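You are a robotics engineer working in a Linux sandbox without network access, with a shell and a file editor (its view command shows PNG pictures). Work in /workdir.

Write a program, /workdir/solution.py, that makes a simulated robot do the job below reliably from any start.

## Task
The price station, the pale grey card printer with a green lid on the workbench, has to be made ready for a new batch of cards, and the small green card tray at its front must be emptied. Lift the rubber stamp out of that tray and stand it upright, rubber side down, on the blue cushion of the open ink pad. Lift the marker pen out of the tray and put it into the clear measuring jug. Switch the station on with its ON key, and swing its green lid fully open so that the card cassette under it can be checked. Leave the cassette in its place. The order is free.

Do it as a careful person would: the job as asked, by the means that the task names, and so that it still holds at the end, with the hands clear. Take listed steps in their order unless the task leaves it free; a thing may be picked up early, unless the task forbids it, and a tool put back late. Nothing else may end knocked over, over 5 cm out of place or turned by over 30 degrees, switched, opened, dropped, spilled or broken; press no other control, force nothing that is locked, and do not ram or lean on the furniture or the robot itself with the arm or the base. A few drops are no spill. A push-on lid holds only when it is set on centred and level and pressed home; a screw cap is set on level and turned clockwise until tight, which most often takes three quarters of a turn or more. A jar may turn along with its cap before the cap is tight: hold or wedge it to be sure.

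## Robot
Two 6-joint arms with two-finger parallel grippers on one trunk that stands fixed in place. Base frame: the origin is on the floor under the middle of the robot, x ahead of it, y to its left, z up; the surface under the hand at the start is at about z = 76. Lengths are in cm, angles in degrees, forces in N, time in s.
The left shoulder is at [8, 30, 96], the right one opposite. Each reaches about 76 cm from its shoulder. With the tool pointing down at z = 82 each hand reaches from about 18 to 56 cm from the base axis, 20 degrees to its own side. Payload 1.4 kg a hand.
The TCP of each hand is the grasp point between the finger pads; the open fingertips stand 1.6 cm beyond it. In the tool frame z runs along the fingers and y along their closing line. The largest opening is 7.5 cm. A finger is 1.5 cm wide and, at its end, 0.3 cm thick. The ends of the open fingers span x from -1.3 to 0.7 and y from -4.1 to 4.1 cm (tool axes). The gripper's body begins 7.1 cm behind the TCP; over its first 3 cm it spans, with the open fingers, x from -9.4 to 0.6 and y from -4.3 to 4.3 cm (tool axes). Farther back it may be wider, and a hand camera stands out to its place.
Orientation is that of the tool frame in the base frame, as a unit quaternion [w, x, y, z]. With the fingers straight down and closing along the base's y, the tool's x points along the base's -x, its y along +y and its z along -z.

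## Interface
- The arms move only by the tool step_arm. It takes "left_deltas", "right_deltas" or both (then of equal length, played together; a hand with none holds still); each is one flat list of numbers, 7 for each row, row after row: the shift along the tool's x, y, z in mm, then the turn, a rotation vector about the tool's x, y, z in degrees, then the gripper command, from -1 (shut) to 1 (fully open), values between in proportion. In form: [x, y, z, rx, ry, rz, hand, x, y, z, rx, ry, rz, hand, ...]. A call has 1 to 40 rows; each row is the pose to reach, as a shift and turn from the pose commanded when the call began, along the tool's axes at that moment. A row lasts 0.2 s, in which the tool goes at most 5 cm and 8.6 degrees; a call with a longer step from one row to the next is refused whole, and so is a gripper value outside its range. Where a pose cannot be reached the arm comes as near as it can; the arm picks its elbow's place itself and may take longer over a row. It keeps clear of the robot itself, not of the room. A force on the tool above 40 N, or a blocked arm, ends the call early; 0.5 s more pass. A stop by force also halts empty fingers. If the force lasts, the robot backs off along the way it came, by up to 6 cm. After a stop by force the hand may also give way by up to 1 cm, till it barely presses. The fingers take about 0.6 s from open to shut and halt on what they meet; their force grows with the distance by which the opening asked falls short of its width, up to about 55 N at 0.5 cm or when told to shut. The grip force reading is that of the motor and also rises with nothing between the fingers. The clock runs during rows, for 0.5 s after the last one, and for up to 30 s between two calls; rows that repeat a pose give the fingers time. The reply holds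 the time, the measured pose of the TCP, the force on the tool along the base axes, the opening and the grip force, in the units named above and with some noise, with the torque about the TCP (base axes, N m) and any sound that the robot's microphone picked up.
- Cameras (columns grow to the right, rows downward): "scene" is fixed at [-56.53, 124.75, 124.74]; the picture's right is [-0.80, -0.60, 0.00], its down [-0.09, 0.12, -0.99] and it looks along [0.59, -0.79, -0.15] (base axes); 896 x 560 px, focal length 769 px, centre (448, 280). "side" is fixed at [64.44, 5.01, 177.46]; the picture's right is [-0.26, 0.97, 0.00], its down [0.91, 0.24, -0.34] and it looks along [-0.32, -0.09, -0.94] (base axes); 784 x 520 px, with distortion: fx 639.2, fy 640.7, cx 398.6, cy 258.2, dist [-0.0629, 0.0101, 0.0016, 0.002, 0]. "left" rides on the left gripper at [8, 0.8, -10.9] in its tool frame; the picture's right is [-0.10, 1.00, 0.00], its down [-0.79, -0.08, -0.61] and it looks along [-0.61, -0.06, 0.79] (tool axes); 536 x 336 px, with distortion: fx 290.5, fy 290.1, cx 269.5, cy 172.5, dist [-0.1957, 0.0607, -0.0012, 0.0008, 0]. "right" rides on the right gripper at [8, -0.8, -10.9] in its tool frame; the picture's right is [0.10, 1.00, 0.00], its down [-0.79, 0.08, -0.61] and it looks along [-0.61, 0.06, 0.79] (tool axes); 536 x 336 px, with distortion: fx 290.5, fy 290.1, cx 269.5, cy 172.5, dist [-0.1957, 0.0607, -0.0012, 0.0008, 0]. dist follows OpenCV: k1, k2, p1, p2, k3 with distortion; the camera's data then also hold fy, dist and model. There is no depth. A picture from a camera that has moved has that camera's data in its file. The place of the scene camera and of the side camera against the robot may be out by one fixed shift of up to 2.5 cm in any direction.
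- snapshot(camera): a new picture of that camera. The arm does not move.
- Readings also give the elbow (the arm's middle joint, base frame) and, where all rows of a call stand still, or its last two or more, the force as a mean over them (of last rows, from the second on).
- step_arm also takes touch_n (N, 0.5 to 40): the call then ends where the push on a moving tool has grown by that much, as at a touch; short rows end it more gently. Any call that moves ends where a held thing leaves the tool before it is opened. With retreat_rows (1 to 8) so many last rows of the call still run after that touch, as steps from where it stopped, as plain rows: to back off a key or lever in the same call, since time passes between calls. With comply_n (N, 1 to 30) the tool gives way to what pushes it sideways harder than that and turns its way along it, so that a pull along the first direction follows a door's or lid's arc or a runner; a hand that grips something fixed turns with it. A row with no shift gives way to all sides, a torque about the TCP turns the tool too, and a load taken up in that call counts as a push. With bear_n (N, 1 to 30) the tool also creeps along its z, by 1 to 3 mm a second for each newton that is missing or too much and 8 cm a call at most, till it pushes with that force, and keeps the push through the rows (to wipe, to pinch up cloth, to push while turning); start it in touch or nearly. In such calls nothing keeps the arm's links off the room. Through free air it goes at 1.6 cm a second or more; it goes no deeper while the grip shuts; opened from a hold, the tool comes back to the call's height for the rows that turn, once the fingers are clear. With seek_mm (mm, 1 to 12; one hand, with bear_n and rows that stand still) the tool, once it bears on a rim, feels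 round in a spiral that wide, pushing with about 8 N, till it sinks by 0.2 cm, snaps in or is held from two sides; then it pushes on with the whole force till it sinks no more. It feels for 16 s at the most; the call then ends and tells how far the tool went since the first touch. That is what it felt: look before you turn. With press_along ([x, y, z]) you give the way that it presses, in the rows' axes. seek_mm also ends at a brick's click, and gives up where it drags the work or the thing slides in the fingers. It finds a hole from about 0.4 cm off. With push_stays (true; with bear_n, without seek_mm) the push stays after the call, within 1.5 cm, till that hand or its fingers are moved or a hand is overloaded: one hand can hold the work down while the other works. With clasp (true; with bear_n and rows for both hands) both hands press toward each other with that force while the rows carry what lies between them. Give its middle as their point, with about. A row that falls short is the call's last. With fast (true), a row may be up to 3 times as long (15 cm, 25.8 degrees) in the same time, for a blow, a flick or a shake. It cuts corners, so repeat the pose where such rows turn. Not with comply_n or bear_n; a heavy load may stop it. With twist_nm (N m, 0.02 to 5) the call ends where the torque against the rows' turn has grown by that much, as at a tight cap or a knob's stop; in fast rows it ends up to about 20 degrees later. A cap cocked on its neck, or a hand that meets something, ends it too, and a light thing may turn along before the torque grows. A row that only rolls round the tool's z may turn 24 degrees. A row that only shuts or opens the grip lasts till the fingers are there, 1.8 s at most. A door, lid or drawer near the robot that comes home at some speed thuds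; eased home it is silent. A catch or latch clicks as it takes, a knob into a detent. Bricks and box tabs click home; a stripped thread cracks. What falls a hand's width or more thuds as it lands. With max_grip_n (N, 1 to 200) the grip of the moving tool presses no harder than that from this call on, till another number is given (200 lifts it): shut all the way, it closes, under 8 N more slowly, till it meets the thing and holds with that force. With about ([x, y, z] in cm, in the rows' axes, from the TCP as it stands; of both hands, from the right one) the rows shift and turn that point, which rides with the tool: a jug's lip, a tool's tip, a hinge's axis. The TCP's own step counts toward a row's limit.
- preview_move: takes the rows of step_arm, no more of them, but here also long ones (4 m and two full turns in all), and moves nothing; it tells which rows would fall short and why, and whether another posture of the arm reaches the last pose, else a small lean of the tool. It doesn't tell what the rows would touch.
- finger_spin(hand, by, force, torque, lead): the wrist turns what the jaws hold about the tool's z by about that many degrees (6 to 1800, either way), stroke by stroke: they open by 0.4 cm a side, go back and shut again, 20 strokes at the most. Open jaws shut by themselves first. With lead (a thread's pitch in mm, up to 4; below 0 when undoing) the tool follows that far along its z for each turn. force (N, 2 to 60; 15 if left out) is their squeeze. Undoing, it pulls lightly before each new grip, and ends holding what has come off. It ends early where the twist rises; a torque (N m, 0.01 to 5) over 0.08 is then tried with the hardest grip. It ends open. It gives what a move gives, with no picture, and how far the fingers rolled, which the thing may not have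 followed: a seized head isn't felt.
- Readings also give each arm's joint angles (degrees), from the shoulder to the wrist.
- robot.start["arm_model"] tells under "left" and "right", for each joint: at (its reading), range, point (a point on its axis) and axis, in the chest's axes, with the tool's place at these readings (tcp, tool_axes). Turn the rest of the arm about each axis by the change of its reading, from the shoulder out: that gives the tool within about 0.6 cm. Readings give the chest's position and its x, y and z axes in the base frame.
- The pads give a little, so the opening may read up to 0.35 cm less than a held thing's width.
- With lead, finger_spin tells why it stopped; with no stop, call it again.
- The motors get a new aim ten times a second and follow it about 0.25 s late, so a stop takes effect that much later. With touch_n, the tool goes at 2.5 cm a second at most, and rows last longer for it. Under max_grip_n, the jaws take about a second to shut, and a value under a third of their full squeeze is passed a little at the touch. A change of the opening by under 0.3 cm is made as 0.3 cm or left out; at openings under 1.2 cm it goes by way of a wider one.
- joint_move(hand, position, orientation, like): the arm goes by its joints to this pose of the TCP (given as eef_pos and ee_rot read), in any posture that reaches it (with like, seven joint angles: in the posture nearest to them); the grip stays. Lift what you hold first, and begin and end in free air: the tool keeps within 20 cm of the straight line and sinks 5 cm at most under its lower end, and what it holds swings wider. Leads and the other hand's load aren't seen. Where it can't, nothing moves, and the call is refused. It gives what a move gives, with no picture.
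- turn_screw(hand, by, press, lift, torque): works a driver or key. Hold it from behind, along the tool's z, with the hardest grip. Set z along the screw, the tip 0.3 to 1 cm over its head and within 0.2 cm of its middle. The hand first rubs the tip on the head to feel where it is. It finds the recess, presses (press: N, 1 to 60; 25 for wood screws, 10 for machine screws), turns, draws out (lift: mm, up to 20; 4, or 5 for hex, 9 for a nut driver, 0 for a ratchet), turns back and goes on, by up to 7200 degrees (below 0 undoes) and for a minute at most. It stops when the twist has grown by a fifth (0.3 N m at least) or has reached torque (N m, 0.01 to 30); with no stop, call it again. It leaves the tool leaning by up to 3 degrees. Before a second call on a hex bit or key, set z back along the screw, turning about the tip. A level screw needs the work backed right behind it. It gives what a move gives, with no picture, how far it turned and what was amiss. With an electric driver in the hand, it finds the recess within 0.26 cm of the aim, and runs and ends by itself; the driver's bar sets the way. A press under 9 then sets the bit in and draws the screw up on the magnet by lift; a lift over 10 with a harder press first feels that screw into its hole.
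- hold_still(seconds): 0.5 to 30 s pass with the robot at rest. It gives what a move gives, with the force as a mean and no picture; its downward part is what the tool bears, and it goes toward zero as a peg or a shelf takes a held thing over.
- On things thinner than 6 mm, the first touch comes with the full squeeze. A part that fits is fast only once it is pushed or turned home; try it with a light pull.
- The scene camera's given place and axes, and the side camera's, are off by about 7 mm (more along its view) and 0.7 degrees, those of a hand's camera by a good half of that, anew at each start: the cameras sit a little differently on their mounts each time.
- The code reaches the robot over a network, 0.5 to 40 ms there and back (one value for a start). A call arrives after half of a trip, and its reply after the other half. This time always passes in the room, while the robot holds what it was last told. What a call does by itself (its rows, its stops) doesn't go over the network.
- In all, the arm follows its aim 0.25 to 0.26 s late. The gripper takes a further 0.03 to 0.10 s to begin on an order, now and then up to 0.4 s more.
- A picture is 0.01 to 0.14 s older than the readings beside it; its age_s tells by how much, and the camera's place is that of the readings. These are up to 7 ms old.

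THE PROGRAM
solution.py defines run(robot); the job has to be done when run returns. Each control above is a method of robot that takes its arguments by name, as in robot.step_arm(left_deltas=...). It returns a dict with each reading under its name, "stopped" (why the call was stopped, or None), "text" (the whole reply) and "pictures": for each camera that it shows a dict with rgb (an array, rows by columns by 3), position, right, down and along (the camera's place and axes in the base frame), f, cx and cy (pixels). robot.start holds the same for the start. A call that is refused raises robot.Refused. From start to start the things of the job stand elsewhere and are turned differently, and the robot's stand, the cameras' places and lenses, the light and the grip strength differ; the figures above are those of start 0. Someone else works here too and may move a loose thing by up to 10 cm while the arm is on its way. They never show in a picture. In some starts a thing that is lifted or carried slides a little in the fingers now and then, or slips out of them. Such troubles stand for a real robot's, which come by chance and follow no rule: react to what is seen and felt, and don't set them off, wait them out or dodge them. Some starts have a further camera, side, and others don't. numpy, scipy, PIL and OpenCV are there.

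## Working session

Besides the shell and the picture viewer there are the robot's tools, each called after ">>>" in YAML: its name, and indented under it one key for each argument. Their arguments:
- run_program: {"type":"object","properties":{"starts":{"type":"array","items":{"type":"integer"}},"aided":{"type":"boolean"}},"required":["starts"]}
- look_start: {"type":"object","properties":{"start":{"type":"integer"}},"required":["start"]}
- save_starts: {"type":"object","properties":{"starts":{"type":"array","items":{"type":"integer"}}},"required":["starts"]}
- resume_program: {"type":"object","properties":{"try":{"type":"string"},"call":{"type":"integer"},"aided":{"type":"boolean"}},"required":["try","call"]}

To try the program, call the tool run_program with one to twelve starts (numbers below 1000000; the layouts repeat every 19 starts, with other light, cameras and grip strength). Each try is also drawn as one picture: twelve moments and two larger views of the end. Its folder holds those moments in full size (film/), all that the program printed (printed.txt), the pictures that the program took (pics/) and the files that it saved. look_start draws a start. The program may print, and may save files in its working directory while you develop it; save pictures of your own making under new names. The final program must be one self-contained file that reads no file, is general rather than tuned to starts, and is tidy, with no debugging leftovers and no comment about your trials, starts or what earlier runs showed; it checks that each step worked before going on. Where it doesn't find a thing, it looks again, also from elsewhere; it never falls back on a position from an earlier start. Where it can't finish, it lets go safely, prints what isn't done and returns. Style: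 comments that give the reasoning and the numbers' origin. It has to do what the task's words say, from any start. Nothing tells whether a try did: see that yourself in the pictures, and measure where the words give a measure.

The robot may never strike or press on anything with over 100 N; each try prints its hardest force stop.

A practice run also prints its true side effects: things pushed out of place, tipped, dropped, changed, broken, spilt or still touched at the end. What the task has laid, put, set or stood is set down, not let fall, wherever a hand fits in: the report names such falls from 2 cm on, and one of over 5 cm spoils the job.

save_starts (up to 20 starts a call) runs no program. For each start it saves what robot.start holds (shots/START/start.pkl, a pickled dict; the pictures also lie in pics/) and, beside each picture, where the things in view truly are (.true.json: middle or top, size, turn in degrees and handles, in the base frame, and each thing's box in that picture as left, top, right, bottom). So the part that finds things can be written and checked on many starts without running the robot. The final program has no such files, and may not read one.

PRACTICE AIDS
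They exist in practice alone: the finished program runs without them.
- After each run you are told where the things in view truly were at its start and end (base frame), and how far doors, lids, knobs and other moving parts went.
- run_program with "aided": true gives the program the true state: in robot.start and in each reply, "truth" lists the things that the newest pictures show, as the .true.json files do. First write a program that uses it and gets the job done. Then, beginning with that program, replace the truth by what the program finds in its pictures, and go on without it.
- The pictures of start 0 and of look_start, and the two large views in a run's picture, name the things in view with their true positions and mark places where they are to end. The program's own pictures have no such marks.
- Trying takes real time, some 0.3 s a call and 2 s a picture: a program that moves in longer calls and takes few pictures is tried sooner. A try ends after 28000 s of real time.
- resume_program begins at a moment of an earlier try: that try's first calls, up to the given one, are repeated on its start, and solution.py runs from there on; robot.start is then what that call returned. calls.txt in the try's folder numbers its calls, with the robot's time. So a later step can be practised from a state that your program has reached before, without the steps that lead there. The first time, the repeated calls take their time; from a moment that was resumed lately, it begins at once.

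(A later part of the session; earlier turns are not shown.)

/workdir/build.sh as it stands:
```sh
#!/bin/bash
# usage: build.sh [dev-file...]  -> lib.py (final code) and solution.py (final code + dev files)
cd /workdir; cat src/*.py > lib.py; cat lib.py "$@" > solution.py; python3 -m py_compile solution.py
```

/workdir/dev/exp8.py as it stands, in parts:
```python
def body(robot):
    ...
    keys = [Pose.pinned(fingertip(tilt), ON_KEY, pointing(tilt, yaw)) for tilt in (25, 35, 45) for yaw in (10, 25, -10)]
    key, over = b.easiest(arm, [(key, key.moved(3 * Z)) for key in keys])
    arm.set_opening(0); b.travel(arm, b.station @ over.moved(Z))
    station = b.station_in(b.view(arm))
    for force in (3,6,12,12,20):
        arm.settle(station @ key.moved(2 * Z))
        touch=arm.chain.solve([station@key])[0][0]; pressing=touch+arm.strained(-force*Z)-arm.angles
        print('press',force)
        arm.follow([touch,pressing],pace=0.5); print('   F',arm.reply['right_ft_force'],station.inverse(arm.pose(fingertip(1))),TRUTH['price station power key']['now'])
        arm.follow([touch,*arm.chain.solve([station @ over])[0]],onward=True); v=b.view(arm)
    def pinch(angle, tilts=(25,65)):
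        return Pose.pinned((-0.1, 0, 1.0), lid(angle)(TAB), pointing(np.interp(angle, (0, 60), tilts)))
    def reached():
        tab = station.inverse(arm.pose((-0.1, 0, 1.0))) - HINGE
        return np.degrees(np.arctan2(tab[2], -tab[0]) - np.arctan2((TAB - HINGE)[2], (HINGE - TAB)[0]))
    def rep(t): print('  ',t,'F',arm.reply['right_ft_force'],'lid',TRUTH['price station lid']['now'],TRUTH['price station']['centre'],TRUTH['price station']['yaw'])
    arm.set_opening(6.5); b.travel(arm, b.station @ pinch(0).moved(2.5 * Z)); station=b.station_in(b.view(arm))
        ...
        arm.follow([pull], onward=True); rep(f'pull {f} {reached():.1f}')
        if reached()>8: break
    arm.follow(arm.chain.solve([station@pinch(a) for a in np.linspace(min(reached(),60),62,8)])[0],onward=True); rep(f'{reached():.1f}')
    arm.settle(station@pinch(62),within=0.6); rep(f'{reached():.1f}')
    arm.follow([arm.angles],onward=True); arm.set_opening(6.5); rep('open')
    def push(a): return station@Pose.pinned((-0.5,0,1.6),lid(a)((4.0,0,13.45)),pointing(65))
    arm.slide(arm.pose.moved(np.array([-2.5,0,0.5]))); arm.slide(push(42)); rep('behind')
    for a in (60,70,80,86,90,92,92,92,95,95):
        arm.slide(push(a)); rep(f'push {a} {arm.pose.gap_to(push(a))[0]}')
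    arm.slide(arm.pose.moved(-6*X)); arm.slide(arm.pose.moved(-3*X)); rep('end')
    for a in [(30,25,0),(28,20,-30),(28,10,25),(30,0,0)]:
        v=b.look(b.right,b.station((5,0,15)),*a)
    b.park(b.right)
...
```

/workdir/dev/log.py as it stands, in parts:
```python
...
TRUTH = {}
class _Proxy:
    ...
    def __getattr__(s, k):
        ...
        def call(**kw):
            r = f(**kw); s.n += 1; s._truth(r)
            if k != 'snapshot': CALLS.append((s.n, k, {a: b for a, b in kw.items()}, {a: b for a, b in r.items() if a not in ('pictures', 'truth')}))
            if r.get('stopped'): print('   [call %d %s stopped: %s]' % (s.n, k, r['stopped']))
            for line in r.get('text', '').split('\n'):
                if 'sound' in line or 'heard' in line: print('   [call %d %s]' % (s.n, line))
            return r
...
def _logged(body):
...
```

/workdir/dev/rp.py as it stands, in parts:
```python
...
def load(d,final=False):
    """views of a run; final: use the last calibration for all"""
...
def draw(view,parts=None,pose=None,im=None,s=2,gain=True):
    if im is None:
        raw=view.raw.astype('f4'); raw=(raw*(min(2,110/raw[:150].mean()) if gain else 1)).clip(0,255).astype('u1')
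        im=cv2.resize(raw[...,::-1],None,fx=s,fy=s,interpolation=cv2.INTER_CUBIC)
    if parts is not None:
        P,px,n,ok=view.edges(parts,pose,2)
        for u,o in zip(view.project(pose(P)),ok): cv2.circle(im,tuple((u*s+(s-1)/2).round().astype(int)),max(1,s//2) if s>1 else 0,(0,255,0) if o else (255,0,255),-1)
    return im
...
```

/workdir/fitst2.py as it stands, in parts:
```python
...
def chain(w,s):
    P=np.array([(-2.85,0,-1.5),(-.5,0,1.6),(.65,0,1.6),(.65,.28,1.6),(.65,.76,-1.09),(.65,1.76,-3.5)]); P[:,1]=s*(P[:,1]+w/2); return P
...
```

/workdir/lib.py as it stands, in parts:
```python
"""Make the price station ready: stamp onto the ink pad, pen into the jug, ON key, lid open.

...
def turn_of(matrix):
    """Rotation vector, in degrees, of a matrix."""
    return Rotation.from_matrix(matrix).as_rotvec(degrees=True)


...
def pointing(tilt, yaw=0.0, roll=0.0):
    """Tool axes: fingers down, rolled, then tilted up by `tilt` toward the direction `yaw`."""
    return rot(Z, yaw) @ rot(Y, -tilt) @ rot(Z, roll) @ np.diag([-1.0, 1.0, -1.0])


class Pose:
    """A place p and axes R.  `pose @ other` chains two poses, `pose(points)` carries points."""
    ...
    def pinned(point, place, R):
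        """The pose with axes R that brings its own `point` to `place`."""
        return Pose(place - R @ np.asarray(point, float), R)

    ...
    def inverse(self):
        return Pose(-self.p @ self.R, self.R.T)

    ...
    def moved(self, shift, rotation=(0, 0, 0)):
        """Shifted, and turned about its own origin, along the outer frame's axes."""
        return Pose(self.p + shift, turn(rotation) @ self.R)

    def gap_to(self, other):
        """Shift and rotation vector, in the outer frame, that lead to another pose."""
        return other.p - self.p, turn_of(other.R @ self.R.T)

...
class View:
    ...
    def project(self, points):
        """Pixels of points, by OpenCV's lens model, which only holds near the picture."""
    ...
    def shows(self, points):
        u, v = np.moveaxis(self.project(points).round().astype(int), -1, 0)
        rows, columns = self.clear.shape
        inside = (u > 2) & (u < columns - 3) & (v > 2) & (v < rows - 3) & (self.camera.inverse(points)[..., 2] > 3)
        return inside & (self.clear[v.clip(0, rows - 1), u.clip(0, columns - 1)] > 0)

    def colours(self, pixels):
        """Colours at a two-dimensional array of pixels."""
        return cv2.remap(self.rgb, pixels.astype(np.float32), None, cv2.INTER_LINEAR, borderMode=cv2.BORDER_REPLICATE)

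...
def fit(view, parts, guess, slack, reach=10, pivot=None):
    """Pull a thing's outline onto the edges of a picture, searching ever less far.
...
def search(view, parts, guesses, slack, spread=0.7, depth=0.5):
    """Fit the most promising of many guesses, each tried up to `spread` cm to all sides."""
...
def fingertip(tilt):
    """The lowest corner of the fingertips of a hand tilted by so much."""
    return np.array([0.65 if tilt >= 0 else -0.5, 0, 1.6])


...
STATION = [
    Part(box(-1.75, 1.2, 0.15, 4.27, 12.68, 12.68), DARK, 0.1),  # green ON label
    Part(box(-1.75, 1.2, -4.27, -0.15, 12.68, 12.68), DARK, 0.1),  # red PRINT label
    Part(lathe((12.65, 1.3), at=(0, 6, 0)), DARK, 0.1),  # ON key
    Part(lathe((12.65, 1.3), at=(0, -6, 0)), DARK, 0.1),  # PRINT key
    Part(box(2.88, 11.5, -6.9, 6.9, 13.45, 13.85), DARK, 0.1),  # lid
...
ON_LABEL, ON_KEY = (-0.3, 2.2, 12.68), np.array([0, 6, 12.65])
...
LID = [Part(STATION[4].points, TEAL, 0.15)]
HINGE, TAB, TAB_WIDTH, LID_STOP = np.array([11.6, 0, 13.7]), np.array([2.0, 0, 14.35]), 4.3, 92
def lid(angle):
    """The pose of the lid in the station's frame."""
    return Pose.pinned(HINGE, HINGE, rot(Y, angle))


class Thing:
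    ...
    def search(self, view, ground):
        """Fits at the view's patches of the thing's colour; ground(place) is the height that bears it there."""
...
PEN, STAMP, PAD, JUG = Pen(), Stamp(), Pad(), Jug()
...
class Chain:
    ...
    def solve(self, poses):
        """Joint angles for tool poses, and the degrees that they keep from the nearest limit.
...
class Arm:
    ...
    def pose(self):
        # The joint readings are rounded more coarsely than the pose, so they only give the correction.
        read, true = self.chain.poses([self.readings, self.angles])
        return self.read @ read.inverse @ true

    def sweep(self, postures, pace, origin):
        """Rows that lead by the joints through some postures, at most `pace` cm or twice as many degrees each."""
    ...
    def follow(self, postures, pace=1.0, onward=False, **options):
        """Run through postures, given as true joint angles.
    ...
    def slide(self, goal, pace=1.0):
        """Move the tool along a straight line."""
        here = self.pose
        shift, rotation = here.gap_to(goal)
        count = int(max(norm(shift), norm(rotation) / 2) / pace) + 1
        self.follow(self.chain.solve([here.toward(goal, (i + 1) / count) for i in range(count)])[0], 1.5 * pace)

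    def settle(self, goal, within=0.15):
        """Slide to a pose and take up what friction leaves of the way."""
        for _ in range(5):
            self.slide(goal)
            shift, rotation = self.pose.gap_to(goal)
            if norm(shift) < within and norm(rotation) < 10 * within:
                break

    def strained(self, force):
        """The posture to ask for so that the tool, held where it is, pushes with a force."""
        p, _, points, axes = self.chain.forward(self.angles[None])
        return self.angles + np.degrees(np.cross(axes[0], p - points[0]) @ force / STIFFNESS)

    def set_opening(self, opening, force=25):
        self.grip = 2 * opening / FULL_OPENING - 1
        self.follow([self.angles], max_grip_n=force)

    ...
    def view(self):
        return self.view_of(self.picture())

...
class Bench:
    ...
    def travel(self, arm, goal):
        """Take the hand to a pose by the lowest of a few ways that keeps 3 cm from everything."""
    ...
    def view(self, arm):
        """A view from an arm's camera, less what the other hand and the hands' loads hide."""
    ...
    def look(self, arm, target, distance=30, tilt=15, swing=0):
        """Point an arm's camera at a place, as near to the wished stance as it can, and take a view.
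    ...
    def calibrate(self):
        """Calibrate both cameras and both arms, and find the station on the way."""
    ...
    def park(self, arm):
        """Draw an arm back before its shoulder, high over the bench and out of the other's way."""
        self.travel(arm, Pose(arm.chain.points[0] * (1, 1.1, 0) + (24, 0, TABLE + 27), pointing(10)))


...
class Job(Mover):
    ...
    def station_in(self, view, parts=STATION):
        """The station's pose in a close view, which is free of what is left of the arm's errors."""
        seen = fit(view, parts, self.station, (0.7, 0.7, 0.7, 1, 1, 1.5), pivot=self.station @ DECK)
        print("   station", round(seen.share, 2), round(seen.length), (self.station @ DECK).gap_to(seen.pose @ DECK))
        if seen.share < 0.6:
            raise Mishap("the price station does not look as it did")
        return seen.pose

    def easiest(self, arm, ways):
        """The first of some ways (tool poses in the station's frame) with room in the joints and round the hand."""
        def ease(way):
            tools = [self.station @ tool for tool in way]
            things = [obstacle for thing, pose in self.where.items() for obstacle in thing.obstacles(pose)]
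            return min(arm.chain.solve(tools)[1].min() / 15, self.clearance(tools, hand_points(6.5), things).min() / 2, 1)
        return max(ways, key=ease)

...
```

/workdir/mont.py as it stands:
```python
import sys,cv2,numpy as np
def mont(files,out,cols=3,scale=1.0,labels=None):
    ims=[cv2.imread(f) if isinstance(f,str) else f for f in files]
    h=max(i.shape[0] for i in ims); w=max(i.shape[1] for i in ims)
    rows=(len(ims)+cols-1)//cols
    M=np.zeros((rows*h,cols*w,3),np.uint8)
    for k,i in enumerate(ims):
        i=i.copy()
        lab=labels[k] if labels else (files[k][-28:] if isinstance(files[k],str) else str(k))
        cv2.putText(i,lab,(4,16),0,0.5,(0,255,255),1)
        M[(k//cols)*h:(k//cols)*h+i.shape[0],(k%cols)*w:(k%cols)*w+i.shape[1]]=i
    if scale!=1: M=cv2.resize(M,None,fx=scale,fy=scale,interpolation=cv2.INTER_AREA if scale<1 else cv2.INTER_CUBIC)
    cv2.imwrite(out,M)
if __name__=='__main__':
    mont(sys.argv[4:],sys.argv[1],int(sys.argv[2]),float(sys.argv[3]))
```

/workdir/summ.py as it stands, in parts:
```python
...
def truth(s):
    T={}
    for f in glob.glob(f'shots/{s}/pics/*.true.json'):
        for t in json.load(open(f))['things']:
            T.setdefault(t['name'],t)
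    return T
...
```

View /workdir/v/a.png

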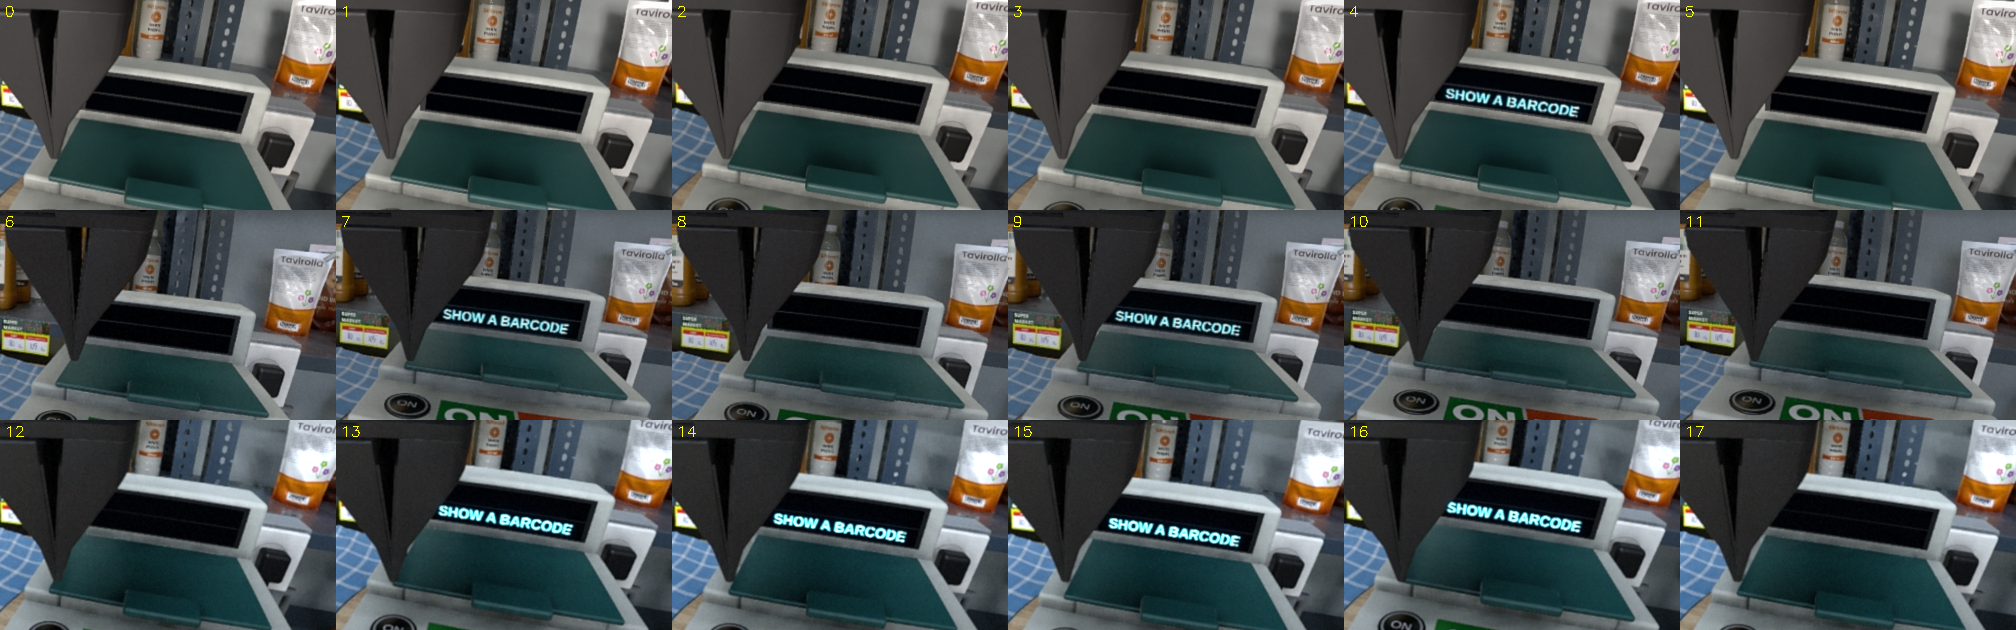

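```bash
cd /workdir/dev; python3 - <<'E'
from rp import *
for d,a in (('010_start0',89),('010_start2',89)):
    L=pickle.load(open(f'/workdir/runs/{d}/log.pkl','rb')); b,V=load(d); arm=b.right; arm.errors=L['errors']['right']
    def pinch(angle, tilts=(25,65)):
        return Pose.pinned((-0.1, 0, 1.0), lid(angle)(TAB), pointing(np.interp(angle, (0, 60), tilts)))
    print(arm.chain.solve([b.station@pinch(x) for x in (0,20,40,62)])[0]-arm.errors)
    for n,k,kw,r in L['calls']:
        if n>=a: print(n,r['right_joint angles'],r['right_wrist_torque'],[l for l in r['text'].split('\n') if not l.startswith(('left_','right_','chest','clock'))])
E
cd ..; ls runs/010_start0/film
```

```text
[[ 21.48  51.12  47.37  56.68 100.    16.13]
 [ 22.86  37.37  68.63  36.51 104.96  14.85]
 [ 23.69  30.41  80.99  17.99 109.31  11.83]
 [ 23.68  29.14  88.31  -1.87 112.23   7.2 ]]
89 [21.4, 49.4, 0.0, 47.6, 56.2, 100.3, 15.8] [-0.71, 0.4, 0.21] ["right joints allow a turn about the tool's z of: [100.0, -130.0]"]
90 [24.1, 29.3, 0.0, 89.8, 8.4, 109.9, 9.0] [0.36, 0.49, 0.06] ["right joints allow a turn about the tool's z of: [110.0, -120.0]"]
91 [23.8, 28.6, 0.0, 90.1, -0.6, 110.6, 4.1] [-0.06, 0.1, 0.01] ["right joints allow a turn about the tool's z of: [110.0, -120.0]", 'stops so far: 1', 'stopped in row 7 (right hand): the arm was blocked; the commanded pose is now the measured one']
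[[ 20.89  49.18  51.03  54.28  98.77  21.01]
 [ 22.3   36.28  70.41  35.17 103.72  19.74]
 [ 23.13  29.54  82.22  16.98 108.08  16.74]
 [ 23.13  28.37  89.37  -2.81 110.99  12.12]]
89 [20.7, 45.0, 0.0, 47.0, 51.1, 101.0, 20.6] [-0.46, 0.33, -0.23] ["right joints allow a turn about the tool's z of: [90.0, -140.0]"]
90 [23.3, 27.2, 0.0, 89.5, 6.4, 109.4, 15.0] [0.5, 0.62, -0.13] ["right joints allow a turn about the tool's z of: [100.0, -130.0]"]
91 [23.0, 29.2, 0.0, 89.8, 0.1, 109.2, 12.8] [0.75, 0.8, 0.01] ["right joints allow a turn about the tool's z of: [110.0, -120.0]"]
92 [23.0, 29.2, 0.0, 89.7, -0.3, 109.3, 12.3] [0.88, 0.95, 0.2] ["right joints allow a turn about the tool's z of: [110.0, -120.0]"]
93 [23.1, 29.2, 0.0, 89.8, -0.3, 108.9, 11.4] [-0.01, 0.16, -0.11] ["right joints allow a turn about the tool's z of: [100.0, -130.0]", 'stops so far: 1', 'stopped in row 4 (right hand): the arm was blocked; the commanded pose is now the measured one']
00_0s.png
01_12s.png
02_27s.png
03_44s.png
04_58s.png
05_69s.png
06_74s.png
07_88s.png
08_101s.png
09_114s.png
10_127s.png
11_136s.png
```

View /workdir/runs/010_start2/film.png

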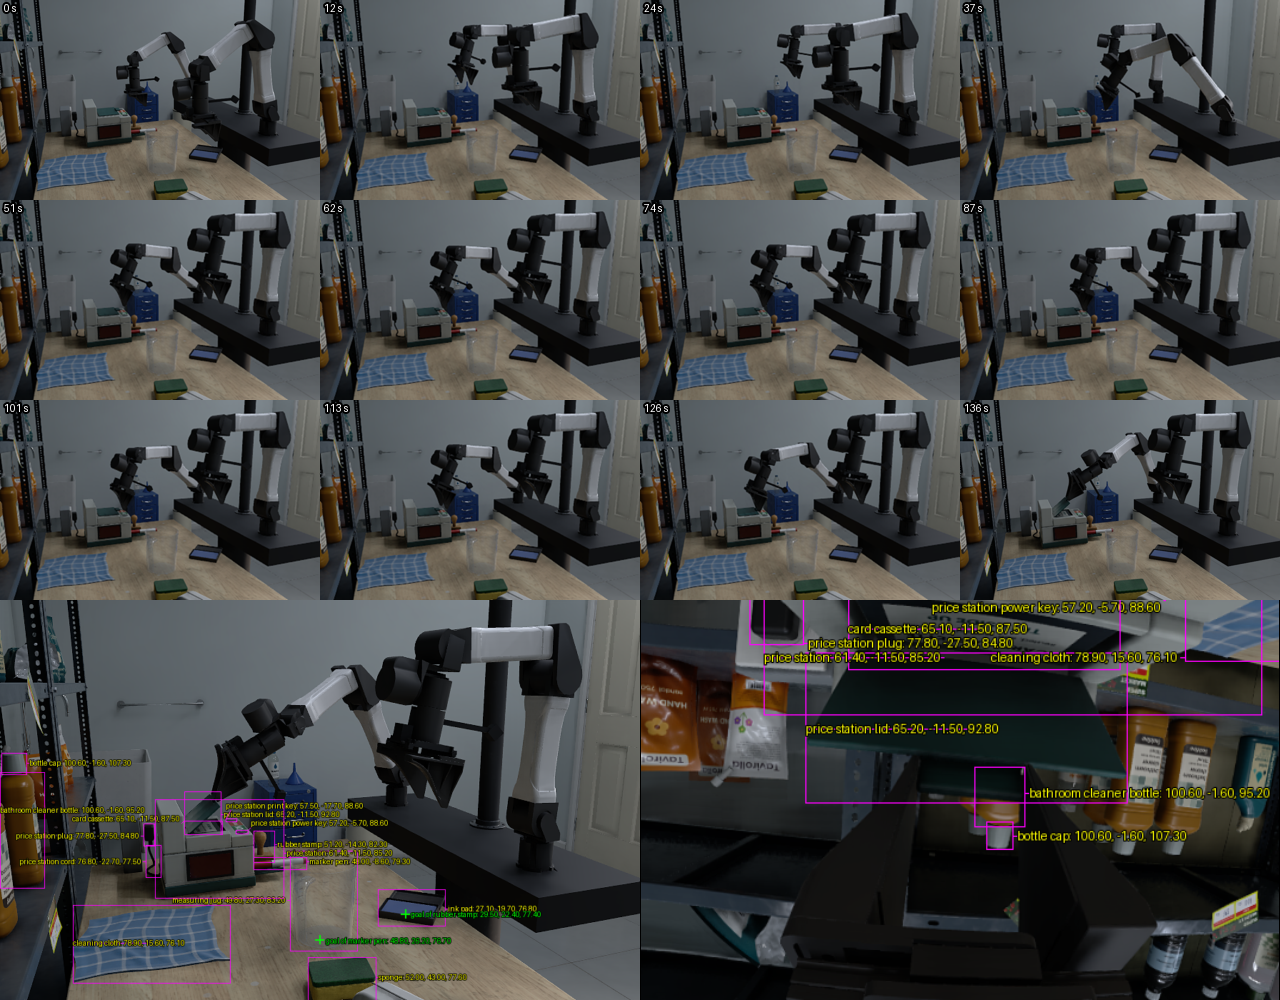

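```bash
cd /workdir
cat > dev/exp9.py <<'E'
def lit(view,station):
    grid=np.stack(np.meshgrid([12.53],np.linspace(-6,6,80),np.linspace(14.7,17.5,20)),-1)[:,0]
    c=view.colours(view.project(station(grid)))[view.shows(station(grid))]
    return (c[:,2]>4*np.median(c[:,2])).mean()
def body(robot):
    b=Job(robot); b.calibrate()
    b.where[STAMP]=b.station@Pose((-6.2,-2.5,2.4))
    arm=b.right
    keys = [Pose.pinned(fingertip(tilt), ON_KEY, pointing(tilt, yaw)) for tilt in (25, 35, 45) for yaw in (10, 25, -10)]
    key, over = b.easiest(arm, [(key, key.moved(3 * Z)) for key in keys])
    arm.set_opening(0); b.travel(arm, b.station @ over.moved(Z))
    station = b.station_in(b.view(arm))
    for name,p1,p2,force in [('fast',2,2,8),('slowfast',0.3,3,9),('mid',1,1,7)]:
        out=[]
        for i in range(5):
            arm.settle(station @ key.moved(2.5 * Z),within=0.3)
            touch,up=arm.chain.solve([station@key,station@over])[0]; pressing=touch+arm.strained(-force*Z)-arm.angles
            rows=arm.sweep([touch],p1,arm.angles)[1:]+arm.sweep([pressing,pressing,touch,up],p2,touch)[1:]
            arm.follow(rows,pace=3.2); n=arm.reply['text'].count('click'); out.append((n,int(lit(b.view(arm),station)>0.02)))
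        print(name,out)
    def rep(t): print('  ',t,'tip',station.inverse(arm.pose((0.07,0,1.6))),'w',arm.opening,arm.reply['right_finger_force'],'F',arm.reply['right_ft_force'],'lid',TRUTH['price station lid']['now'],TRUTH['price station']['centre'][:2],TRUTH['price station']['yaw'])
    R=pointing(70,0,90)
    def tip(x,z): return Pose.pinned((0.07,0,1.6),np.array([x,0,z]),R)
    b.travel(arm, b.station @ tip(-1.5,15)); station=b.station_in(b.view(arm))
    arm.settle(station@tip(0,13.1)); rep('before')
    arm.slide(station@tip(0.2,12.0),pace=0.5); rep('down')
    arm.slide(arm.pose.moved(np.array([2.4-station.inverse(arm.pose((0.07,0,1.6)))[0],0,0])),pace=0.5); rep('in'); b.view(arm)
    for w in (1.5,3,4.5):
        arm.grip=2*w/7.5-1; arm.follow(arm.chain.solve([arm.pose.moved(0.75*np.array([.34,0,.94]))])[0],max_grip_n=200); rep(f'open {w}')
    b.view(arm)
    arm.set_opening(0); rep('shut')
    def push(a): return station@Pose.pinned((0.07,0.28*np.sign(R[2,1]),1.6),lid(a)((3.9,0,13.45)),R)
    for a in (20,35,50,65,80,88,92,92,92,95,95):
        arm.slide(push(a)); rep(f'push {a} {arm.pose.gap_to(push(a))[0]}')
    b.view(arm)
    arm.slide(arm.pose.moved(-6*X)); arm.slide(arm.pose.moved(-3*X)); rep('end'); arm.set_opening(7.5); b.view(arm)
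    for a in [(30,25,0),(28,20,-30),(28,10,25)]:
        v=b.look(b.right,b.station((5,0,15)),*a)
    b.park(b.right)
run=_logged(body)
E
sed -i "s/if 'sound' in line or 'heard' in line:/if 'heard' in line and 'click' not in line:/" dev/log.py
./build.sh dev/log.py dev/exp9.py
```

```text
(no output)
```

>>> run_program:
  starts: [0,2]
  aided: true

```text
start 0: the program ran to its end; ended at 212 s after 162 calls; force stops 0; side effects: none; picture: runs/011_start0/film.png
truly, at the start (base frame, cm): rubber stamp middle [49.0, -14.5, 82.3], turned 0.0 degrees; pad top [30.2, 5.0, 77.4], turned 30.0 degrees; marker pen middle [46.0, -8.8, 79.3], turned 0.0 degrees; measuring jug middle [53.5, 13.9, 83.2], turned -77.0 degrees; price station power key middle [55.2, -6.0, 88.6], slid to -0.0 (shut 0.0, open 0.2); price station lid middle [62.0, -12.0, 89.7], turned to -0.0 degrees (shut 0.0, open 92.0); price station print key middle [55.2, -18.0, 88.6], slid to -0.0 (shut 0.0, open 0.2); sponge middle [52.0, 43.0, 77.6]; middle workbench drawer middle [43.2, 37.0, 63.8], slid to 0.0 (shut 0.0, open 47.5); ink pad middle [28.4, 8.1, 76.8], turned 30.0 degrees; price station middle [59.3, -11.9, 85.2], turned -90.0 degrees; returns card middle [55.0, 55.0, 76.0], turned -5.0 degrees; right workbench drawer middle [43.2, -3.5, 63.8], slid to 0.0 (shut 0.0, open 47.5); price station plug middle [77.8, -27.5, 84.8], turned -90.0 degrees; price station cord middle [75.7, -23.1, 77.5]; kitchen scale tare button middle [50.4, 65.5, 77.9], slid to -0.0 (shut 0.0, open 0.2)
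truly, at the end (base frame, cm): rubber stamp middle [49.0, -14.5, 82.3], turned 0.0 degrees; pad top [30.2, 5.0, 77.4], turned 30.0 degrees; marker pen middle [46.0, -8.8, 79.3], turned 0.0 degrees; measuring jug middle [53.5, 13.9, 83.2], turned -77.0 degrees; price station power key middle [55.2, -6.0, 88.6], slid to -0.0 (shut 0.0, open 0.2); price station lid middle [67.0, -12.0, 94.5], turned to 92.0 degrees (shut 0.0, open 92.0); price station print key middle [55.2, -18.0, 88.6], slid to -0.0 (shut 0.0, open 0.2); sponge middle [52.0, 43.0, 77.6]; ink pad middle [28.4, 8.1, 76.8], turned 30.0 degrees; middle workbench drawer middle [43.2, 37.0, 63.8], slid to 0.0 (shut 0.0, open 47.5); card cassette middle [63.0, -12.0, 87.5], turned -90.0 degrees; returns card middle [55.0, 55.0, 76.0], turned -5.0 degrees; price station middle [59.3, -11.9, 85.2], turned -90.0 degrees
truly, parts that move: price station power key slides from 0 (shut) to 2 (open) mm: -0 at the start, -0 to -0 on the way, -0 at the end; price station lid turns from 0 (shut) to 92 (open) degrees: -0 at the start, -0 to 92 on the way, 92 at the end; price station print key slides from 0 (shut) to 2 (open) mm: -0 at the start, -0 to -0 on the way, -0 at the end; middle workbench drawer slides from 0 (shut) to 475 (open) mm: 0 at the start, 0 to 0 on the way, 0 at the end; right workbench drawer slides from 0 (shut) to 475 (open) mm: 0 at the start, 0 to 0 on the way, 0 at the end; kitchen scale tare button slides from 0 (shut) to 2 (open) mm: -0 at the start, -0 to -0 on the way, -0 at the end
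   station 0.99 110 (array([0.02, 0.09, 0.16]), array([ 0.18, -0.1 ,  0.28]))
fast [(1, 0), (1, 0), (1, 0), (1, 0), (1, 0)]
slowfast [(1, 1), (1, 0), (1, 1), (1, 0), (1, 1)]
mid [(1, 0), (1, 0), (1, 1), (1, 1), (1, 1)]
   station 0.83 89 (array([0.09, 0.09, 0.16]), array([-0.33,  0.19, -0.02]))
   before tip [ 0.07 -0.03 13.  ] w 0.0 5.6 F [-0.4, 0.5, -0.5] lid -0.0 [59.3, -11.9] -90.0
   down tip [ 0.3   0.02 12.78] w 0.0 5.5 F [-3.2, -2.7, 2.8] lid -0.0 [59.3, -11.9] -90.0
   in tip [ 2.41  0.11 12.82] w 0.0 6.0 F [-4.6, -2.7, 1.5] lid -0.0 [59.3, -11.9] -90.0
   open 1.5 tip [ 2.9   0.23 13.62] w 1.48 0.0 F [-3.0, -0.5, 0.4] lid 8.1 [59.3, -11.9] -90.0
   open 3 tip [ 3.22  0.27 14.35] w 2.96 0.0 F [-3.1, 1.4, 0.0] lid 18.6 [59.3, -11.9] -90.0
   open 4.5 tip [ 3.49  0.27 15.03] w 4.44 0.1 F [-2.0, 0.0, -1.1] lid 28.3 [59.3, -11.9] -90.0
   shut tip [ 3.37  0.03 14.15] w 0.0 42.0 F [0.8, 0.4, 0.3] lid 28.2 [59.3, -11.9] -90.0
   push 20 [0.26 0.28 0.95] tip [ 3.92 -0.28 14.85] w 0.0 42.7 F [-0.6, 0.5, -3.2] lid 28.2 [59.3, -11.9] -90.0
   push 35 [0.12 0.08 0.44] tip [ 4.94 -0.08 17.2 ] w 0.0 42.6 F [-0.7, 0.8, -2.9] lid 29.3 [59.3, -11.9] -90.0
   push 50 [0.12 0.07 0.23] tip [ 6.24 -0.07 18.93] w 0.0 42.6 F [-1.6, 0.4, -3.1] lid 45.5 [59.3, -11.9] -90.0
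   push 65 [-0.18 -0.08 -1.63] tip [ 8.22  0.09 21.98] w 0.0 42.6 F [-2.7, -0.8, 0.5] lid 67.6 [59.3, -11.9] -90.0
   push 80 [ 0.03 -0.12 -0.2 ] tip [ 9.89  0.12 21.19] w 0.0 42.2 F [-8.5, -3.6, -0.1] lid 78.3 [59.3, -11.9] -90.0
   push 88 [-0.06  0.17 -0.12] tip [11.05 -0.18 21.25] w 0.0 42.3 F [-5.7, -1.0, -0.2] lid 86.7 [59.3, -11.9] -90.0
   push 92 [ 0.09 -0.08  0.1 ] tip [11.43  0.08 21.04] w 0.0 42.1 F [-4.8, -1.5, -0.1] lid 89.8 [59.3, -11.9] -90.0
   push 92 [-0.02  0.04  0.1 ] tip [11.54 -0.04 21.03] w 0.0 41.7 F [-5.8, -2.2, 0.4] lid 90.7 [59.3, -11.9] -90.0
   push 92 [-0.03  0.04  0.07] tip [11.55 -0.04 21.06] w 0.0 42.2 F [-1.3, -0.3, 0.1] lid 90.8 [59.3, -11.9] -90.0
   push 95 [0.19 0.03 0.14] tip [11.74 -0.03 20.98] w 0.0 42.4 F [-6.9, -2.2, -0.1] lid 92.0 [59.3, -11.9] -90.0
   push 95 [0.17 0.1  0.52] tip [11.75 -0.1  20.59] w 0.0 42.3 F [-8.6, -2.3, 0.2] lid 92.0 [59.3, -11.9] -90.0
   end tip [ 3.66 -0.37 20.03] w 0.0 42.1 F [3.7, 1.4, -1.4] lid 92.0 [59.3, -11.9] -90.0
calls 162 views 30 real s 239 cpu 8

start 2: the program ran to its end; ended at 210 s after 160 calls; force stops 0; side effects: none; picture: runs/011_start2/film.png
truly, at the start (base frame, cm): rubber stamp middle [49.0, -14.5, 82.3], turned 0.0 degrees; pad top [29.5, 22.4, 77.4], turned 139.0 degrees; marker pen middle [46.0, -8.8, 79.3], turned 0.0 degrees; measuring jug middle [49.8, 27.3, 83.2], turned 46.0 degrees; price station power key middle [55.2, -6.0, 88.6], slid to -0.0 (shut 0.0, open 0.2); price station lid middle [62.0, -12.0, 89.7], turned to -0.0 degrees (shut 0.0, open 92.0); ink pad middle [27.1, 19.7, 76.8], turned 139.0 degrees; price station print key middle [55.2, -18.0, 88.6], slid to -0.0 (shut 0.0, open 0.2); sponge middle [52.0, 43.0,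 77.6]; price station middle [59.3, -11.9, 85.2], turned -90.0 degrees; returns card middle [55.0, 55.0, 76.0], turned -5.0 degrees; price station plug middle [77.8, -27.5, 84.8], turned -90.0 degrees; price station cord middle [75.7, -23.1, 77.5]; kitchen scale tare button middle [50.4, 65.5, 77.9], slid to -0.0 (shut 0.0, open 0.2)
truly, at the end (base frame, cm): rubber stamp middle [49.0, -14.5, 82.3], turned 0.0 degrees; pad top [29.5, 22.4, 77.4], turned 139.0 degrees; marker pen middle [46.0, -8.8, 79.3], turned 0.0 degrees; measuring jug middle [49.8, 27.3, 83.2], turned 46.0 degrees; price station power key middle [55.2, -6.0, 88.6], slid to -0.0 (shut 0.0, open 0.2); price station lid middle [67.0, -12.0, 94.5], turned to 92.0 degrees (shut 0.0, open 92.0); ink pad middle [27.1, 19.7, 76.8], turned 139.0 degrees; price station print key middle [55.2, -18.0, 88.6], slid to -0.0 (shut 0.0, open 0.2); sponge middle [52.0, 43.0, 77.6]; card cassette middle [63.0, -12.0, 87.5], turned -90.0 degrees; returns card middle [55.0, 55.0, 76.0], turned -5.0 degrees; price station middle [59.3, -11.9, 85.2], turned -90.0 degrees
truly, parts that move: price station power key slides from 0 (shut) to 2 (open) mm: -0 at the start, -0 to -0 on the way, -0 at the end; price station lid turns from 0 (shut) to 92 (open) degrees: -0 at the start, -0 to 92 on the way, 92 at the end; price station print key slides from 0 (shut) to 2 (open) mm: -0 at the start, -0 to -0 on the way, -0 at the end; kitchen scale tare button slides from 0 (shut) to 2 (open) mm: -0 at the start, -0 to -0 on the way, -0 at the end
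   station 1.0 109 (array([0.24, 0.23, 0.23]), array([ 0.23, -0.12,  0.47]))
fast [(1, 1), (1, 0), (1, 1), (1, 1), (1, 0)]
slowfast [(1, 1), (1, 0), (1, 0), (1, 0), (1, 1)]
mid [(1, 1), (1, 1), (1, 1), (1, 1), (1, 1)]
   station 0.81 87 (array([0.13, 0.05, 0.1 ]), array([-0.03, -0.28, -0.11]))
   before tip [ 0.06 -0.09 12.94] w 0.0 10.6 F [-1.3, -0.2, -1.9] lid -0.0 [59.3, -11.9] -90.0
   down tip [ 0.18  0.03 12.86] w 0.0 10.1 F [-2.9, -1.1, 2.3] lid -0.0 [59.3, -11.9] -90.0
   in tip [ 2.35  0.14 12.87] w 0.0 10.5 F [-3.7, -2.0, 2.5] lid -0.0 [59.3, -11.9] -90.0
   open 1.5 tip [ 2.82  0.21 13.69] w 1.48 0.1 F [-2.2, -1.1, 0.4] lid 8.3 [59.3, -11.9] -90.0
   open 3 tip [ 3.21  0.27 14.4 ] w 2.98 0.0 F [-1.1, 0.4, -0.8] lid 18.7 [59.3, -11.9] -90.0
   open 4.5 tip [ 3.44  0.27 15.12] w 4.47 0.1 F [1.8, 1.7, -3.0] lid 28.2 [59.3, -11.9] -90.0
   shut tip [ 3.21  0.02 14.1 ] w 0.0 41.8 F [-2.0, -0.5, -0.8] lid 28.1 [59.3, -11.9] -90.0
   push 20 [ 0.19 -0.08  0.84] tip [ 3.98  0.08 14.98] w 0.0 42.8 F [-0.2, -0.3, -2.4] lid 28.1 [59.3, -11.9] -90.0
   push 35 [0.09 0.19 0.3 ] tip [ 4.95 -0.2  17.34] w 0.0 42.3 F [-0.6, 0.3, -3.3] lid 29.9 [59.3, -11.9] -90.0
   push 50 [-0.11  0.06 -0.16] tip [ 6.47 -0.07 19.33] w 0.0 41.9 F [0.5, 1.7, -1.5] lid 48.8 [59.3, -11.9] -90.0
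   push 65 [ 0.04  0.01 -1.07] tip [ 8.   0.  21.4] w 0.0 42.1 F [-2.1, 0.1, 0.5] lid 66.3 [59.3, -11.9] -90.0
   push 80 [-0.02 -0.03 -0.41] tip [ 9.95  0.03 21.39] w 0.0 42.5 F [-5.6, -2.0, 1.0] lid 79.1 [59.3, -11.9] -90.0
   push 88 [ 0.01 -0.01  0.07] tip [10.97  0.01 21.05] w 0.0 42.2 F [-5.3, -1.5, -0.2] lid 86.3 [59.3, -11.9] -90.0
   push 92 [-0.06 -0.01 -0.09] tip [11.59  0.   21.24] w 0.0 41.8 F [-5.7, -2.0, 0.5] lid 91.2 [59.3, -11.9] -90.0
   push 92 [-0.11 -0.11 -0.06] tip [11.64  0.12 21.2 ] w 0.0 42.3 F [-2.1, -1.0, 0.4] lid 91.5 [59.3, -11.9] -90.0
   push 92 [-0.12 -0.06 -0.06] tip [11.65  0.07 21.2 ] w 0.0 42.3 F [1.2, 1.0, 0.9] lid 91.6 [59.3, -11.9] -90.0
   push 95 [0.22 0.11 0.01] tip [11.71 -0.11 21.12] w 0.0 42.0 F [-3.4, -0.5, 0.7] lid 92.0 [59.3, -11.9] -90.0
   push 95 [0.21 0.22 0.63] tip [11.7  -0.23 20.46] w 0.0 42.4 F [-7.1, -2.8, 0.0] lid 92.0 [59.3, -11.9] -90.0
   end tip [ 3.36 -0.33 19.83] w 0.0 42.1 F [3.3, 1.4, -0.5] lid 92.0 [59.3, -11.9] -90.0
calls 160 views 30 real s 245 cpu 8
```

```bash
cd /workdir
cd dev; cat > t_lid.py <<'E'
from rp import *
ims=[]
for d,ids in (('011_start0',[-7,-6,-4,-3,-2,-1]),('011_start2',[-7,-6,-4,-3,-2,-1]),('009_start0',[-1]),('008_start0',[-1,-4,-9])):
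    b,V=load(d)
    for i in ids:
        v=V[i]; parts=STATION[:4]+STATION[6:]
        s=max(search(v,parts,[b.station],(0.7,0.7,0.7,1,1,1.5),spread=2.1),key=lambda s:s.share); st=s.pose
        hinge=st@Pose(HINGE)
        fits=[fit(v,LID,st@lid(a),(0.2,0.2,0.2,0.3,6,0.3),pivot=hinge) for a in range(0,97,8)]
        f=max(fits,key=lambda s:s.share**2*s.length)
        print(d,i,round(s.share,2),round(s.length),'lid',round(f.share,2),round(f.length),turn_of(st.R.T@f.pose.R)[1].round(1),v.truth['price station lid']['now'])
        ims.append(draw(v,LID,f.pose,im=draw(v,parts,st,s=1),s=1)[::-1,::-1].copy())
mont(ims,'/workdir/v/a.png',4,0.95)
E
python3 t_lid.py
```

```text
011_start0 -7 0.85 30 lid 0.76 20 1.4 -0.0
011_start0 -6 0.89 29 lid 0.18 5 18.3 28.2
011_start0 -4 0.95 35 lid 0.74 22 94.0 92.0
011_start0 -3 1.0 44 lid 0.79 31 94.6 92.0
011_start0 -2 0.99 44 lid 0.72 29 96.5 92.0
011_start0 -1 0.99 54 lid 0.87 34 94.7 92.0
011_start2 -7 0.77 31 lid 0.76 19 1.2 -0.0
011_start2 -6 0.9 31 lid 0.2 5 18.7 28.2
011_start2 -4 0.98 39 lid 0.84 25 93.2 92.0
011_start2 -3 1.0 44 lid 0.75 28 92.1 92.0
011_start2 -2 1.0 44 lid 0.8 32 93.4 92.0
011_start2 -1 0.96 52 lid 0.78 31 91.0 92.0
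009_start0 -1 1.0 40 lid 0.79 33 91.2 89.6
008_start0 -1 1.0 34 lid 0.23 10 42.2 23.8
008_start0 -4 1.0 44 lid 0.34 6 41.2 23.9
008_start0 -9 1.0 44 lid 0.85 29 0.2 -0.0
```

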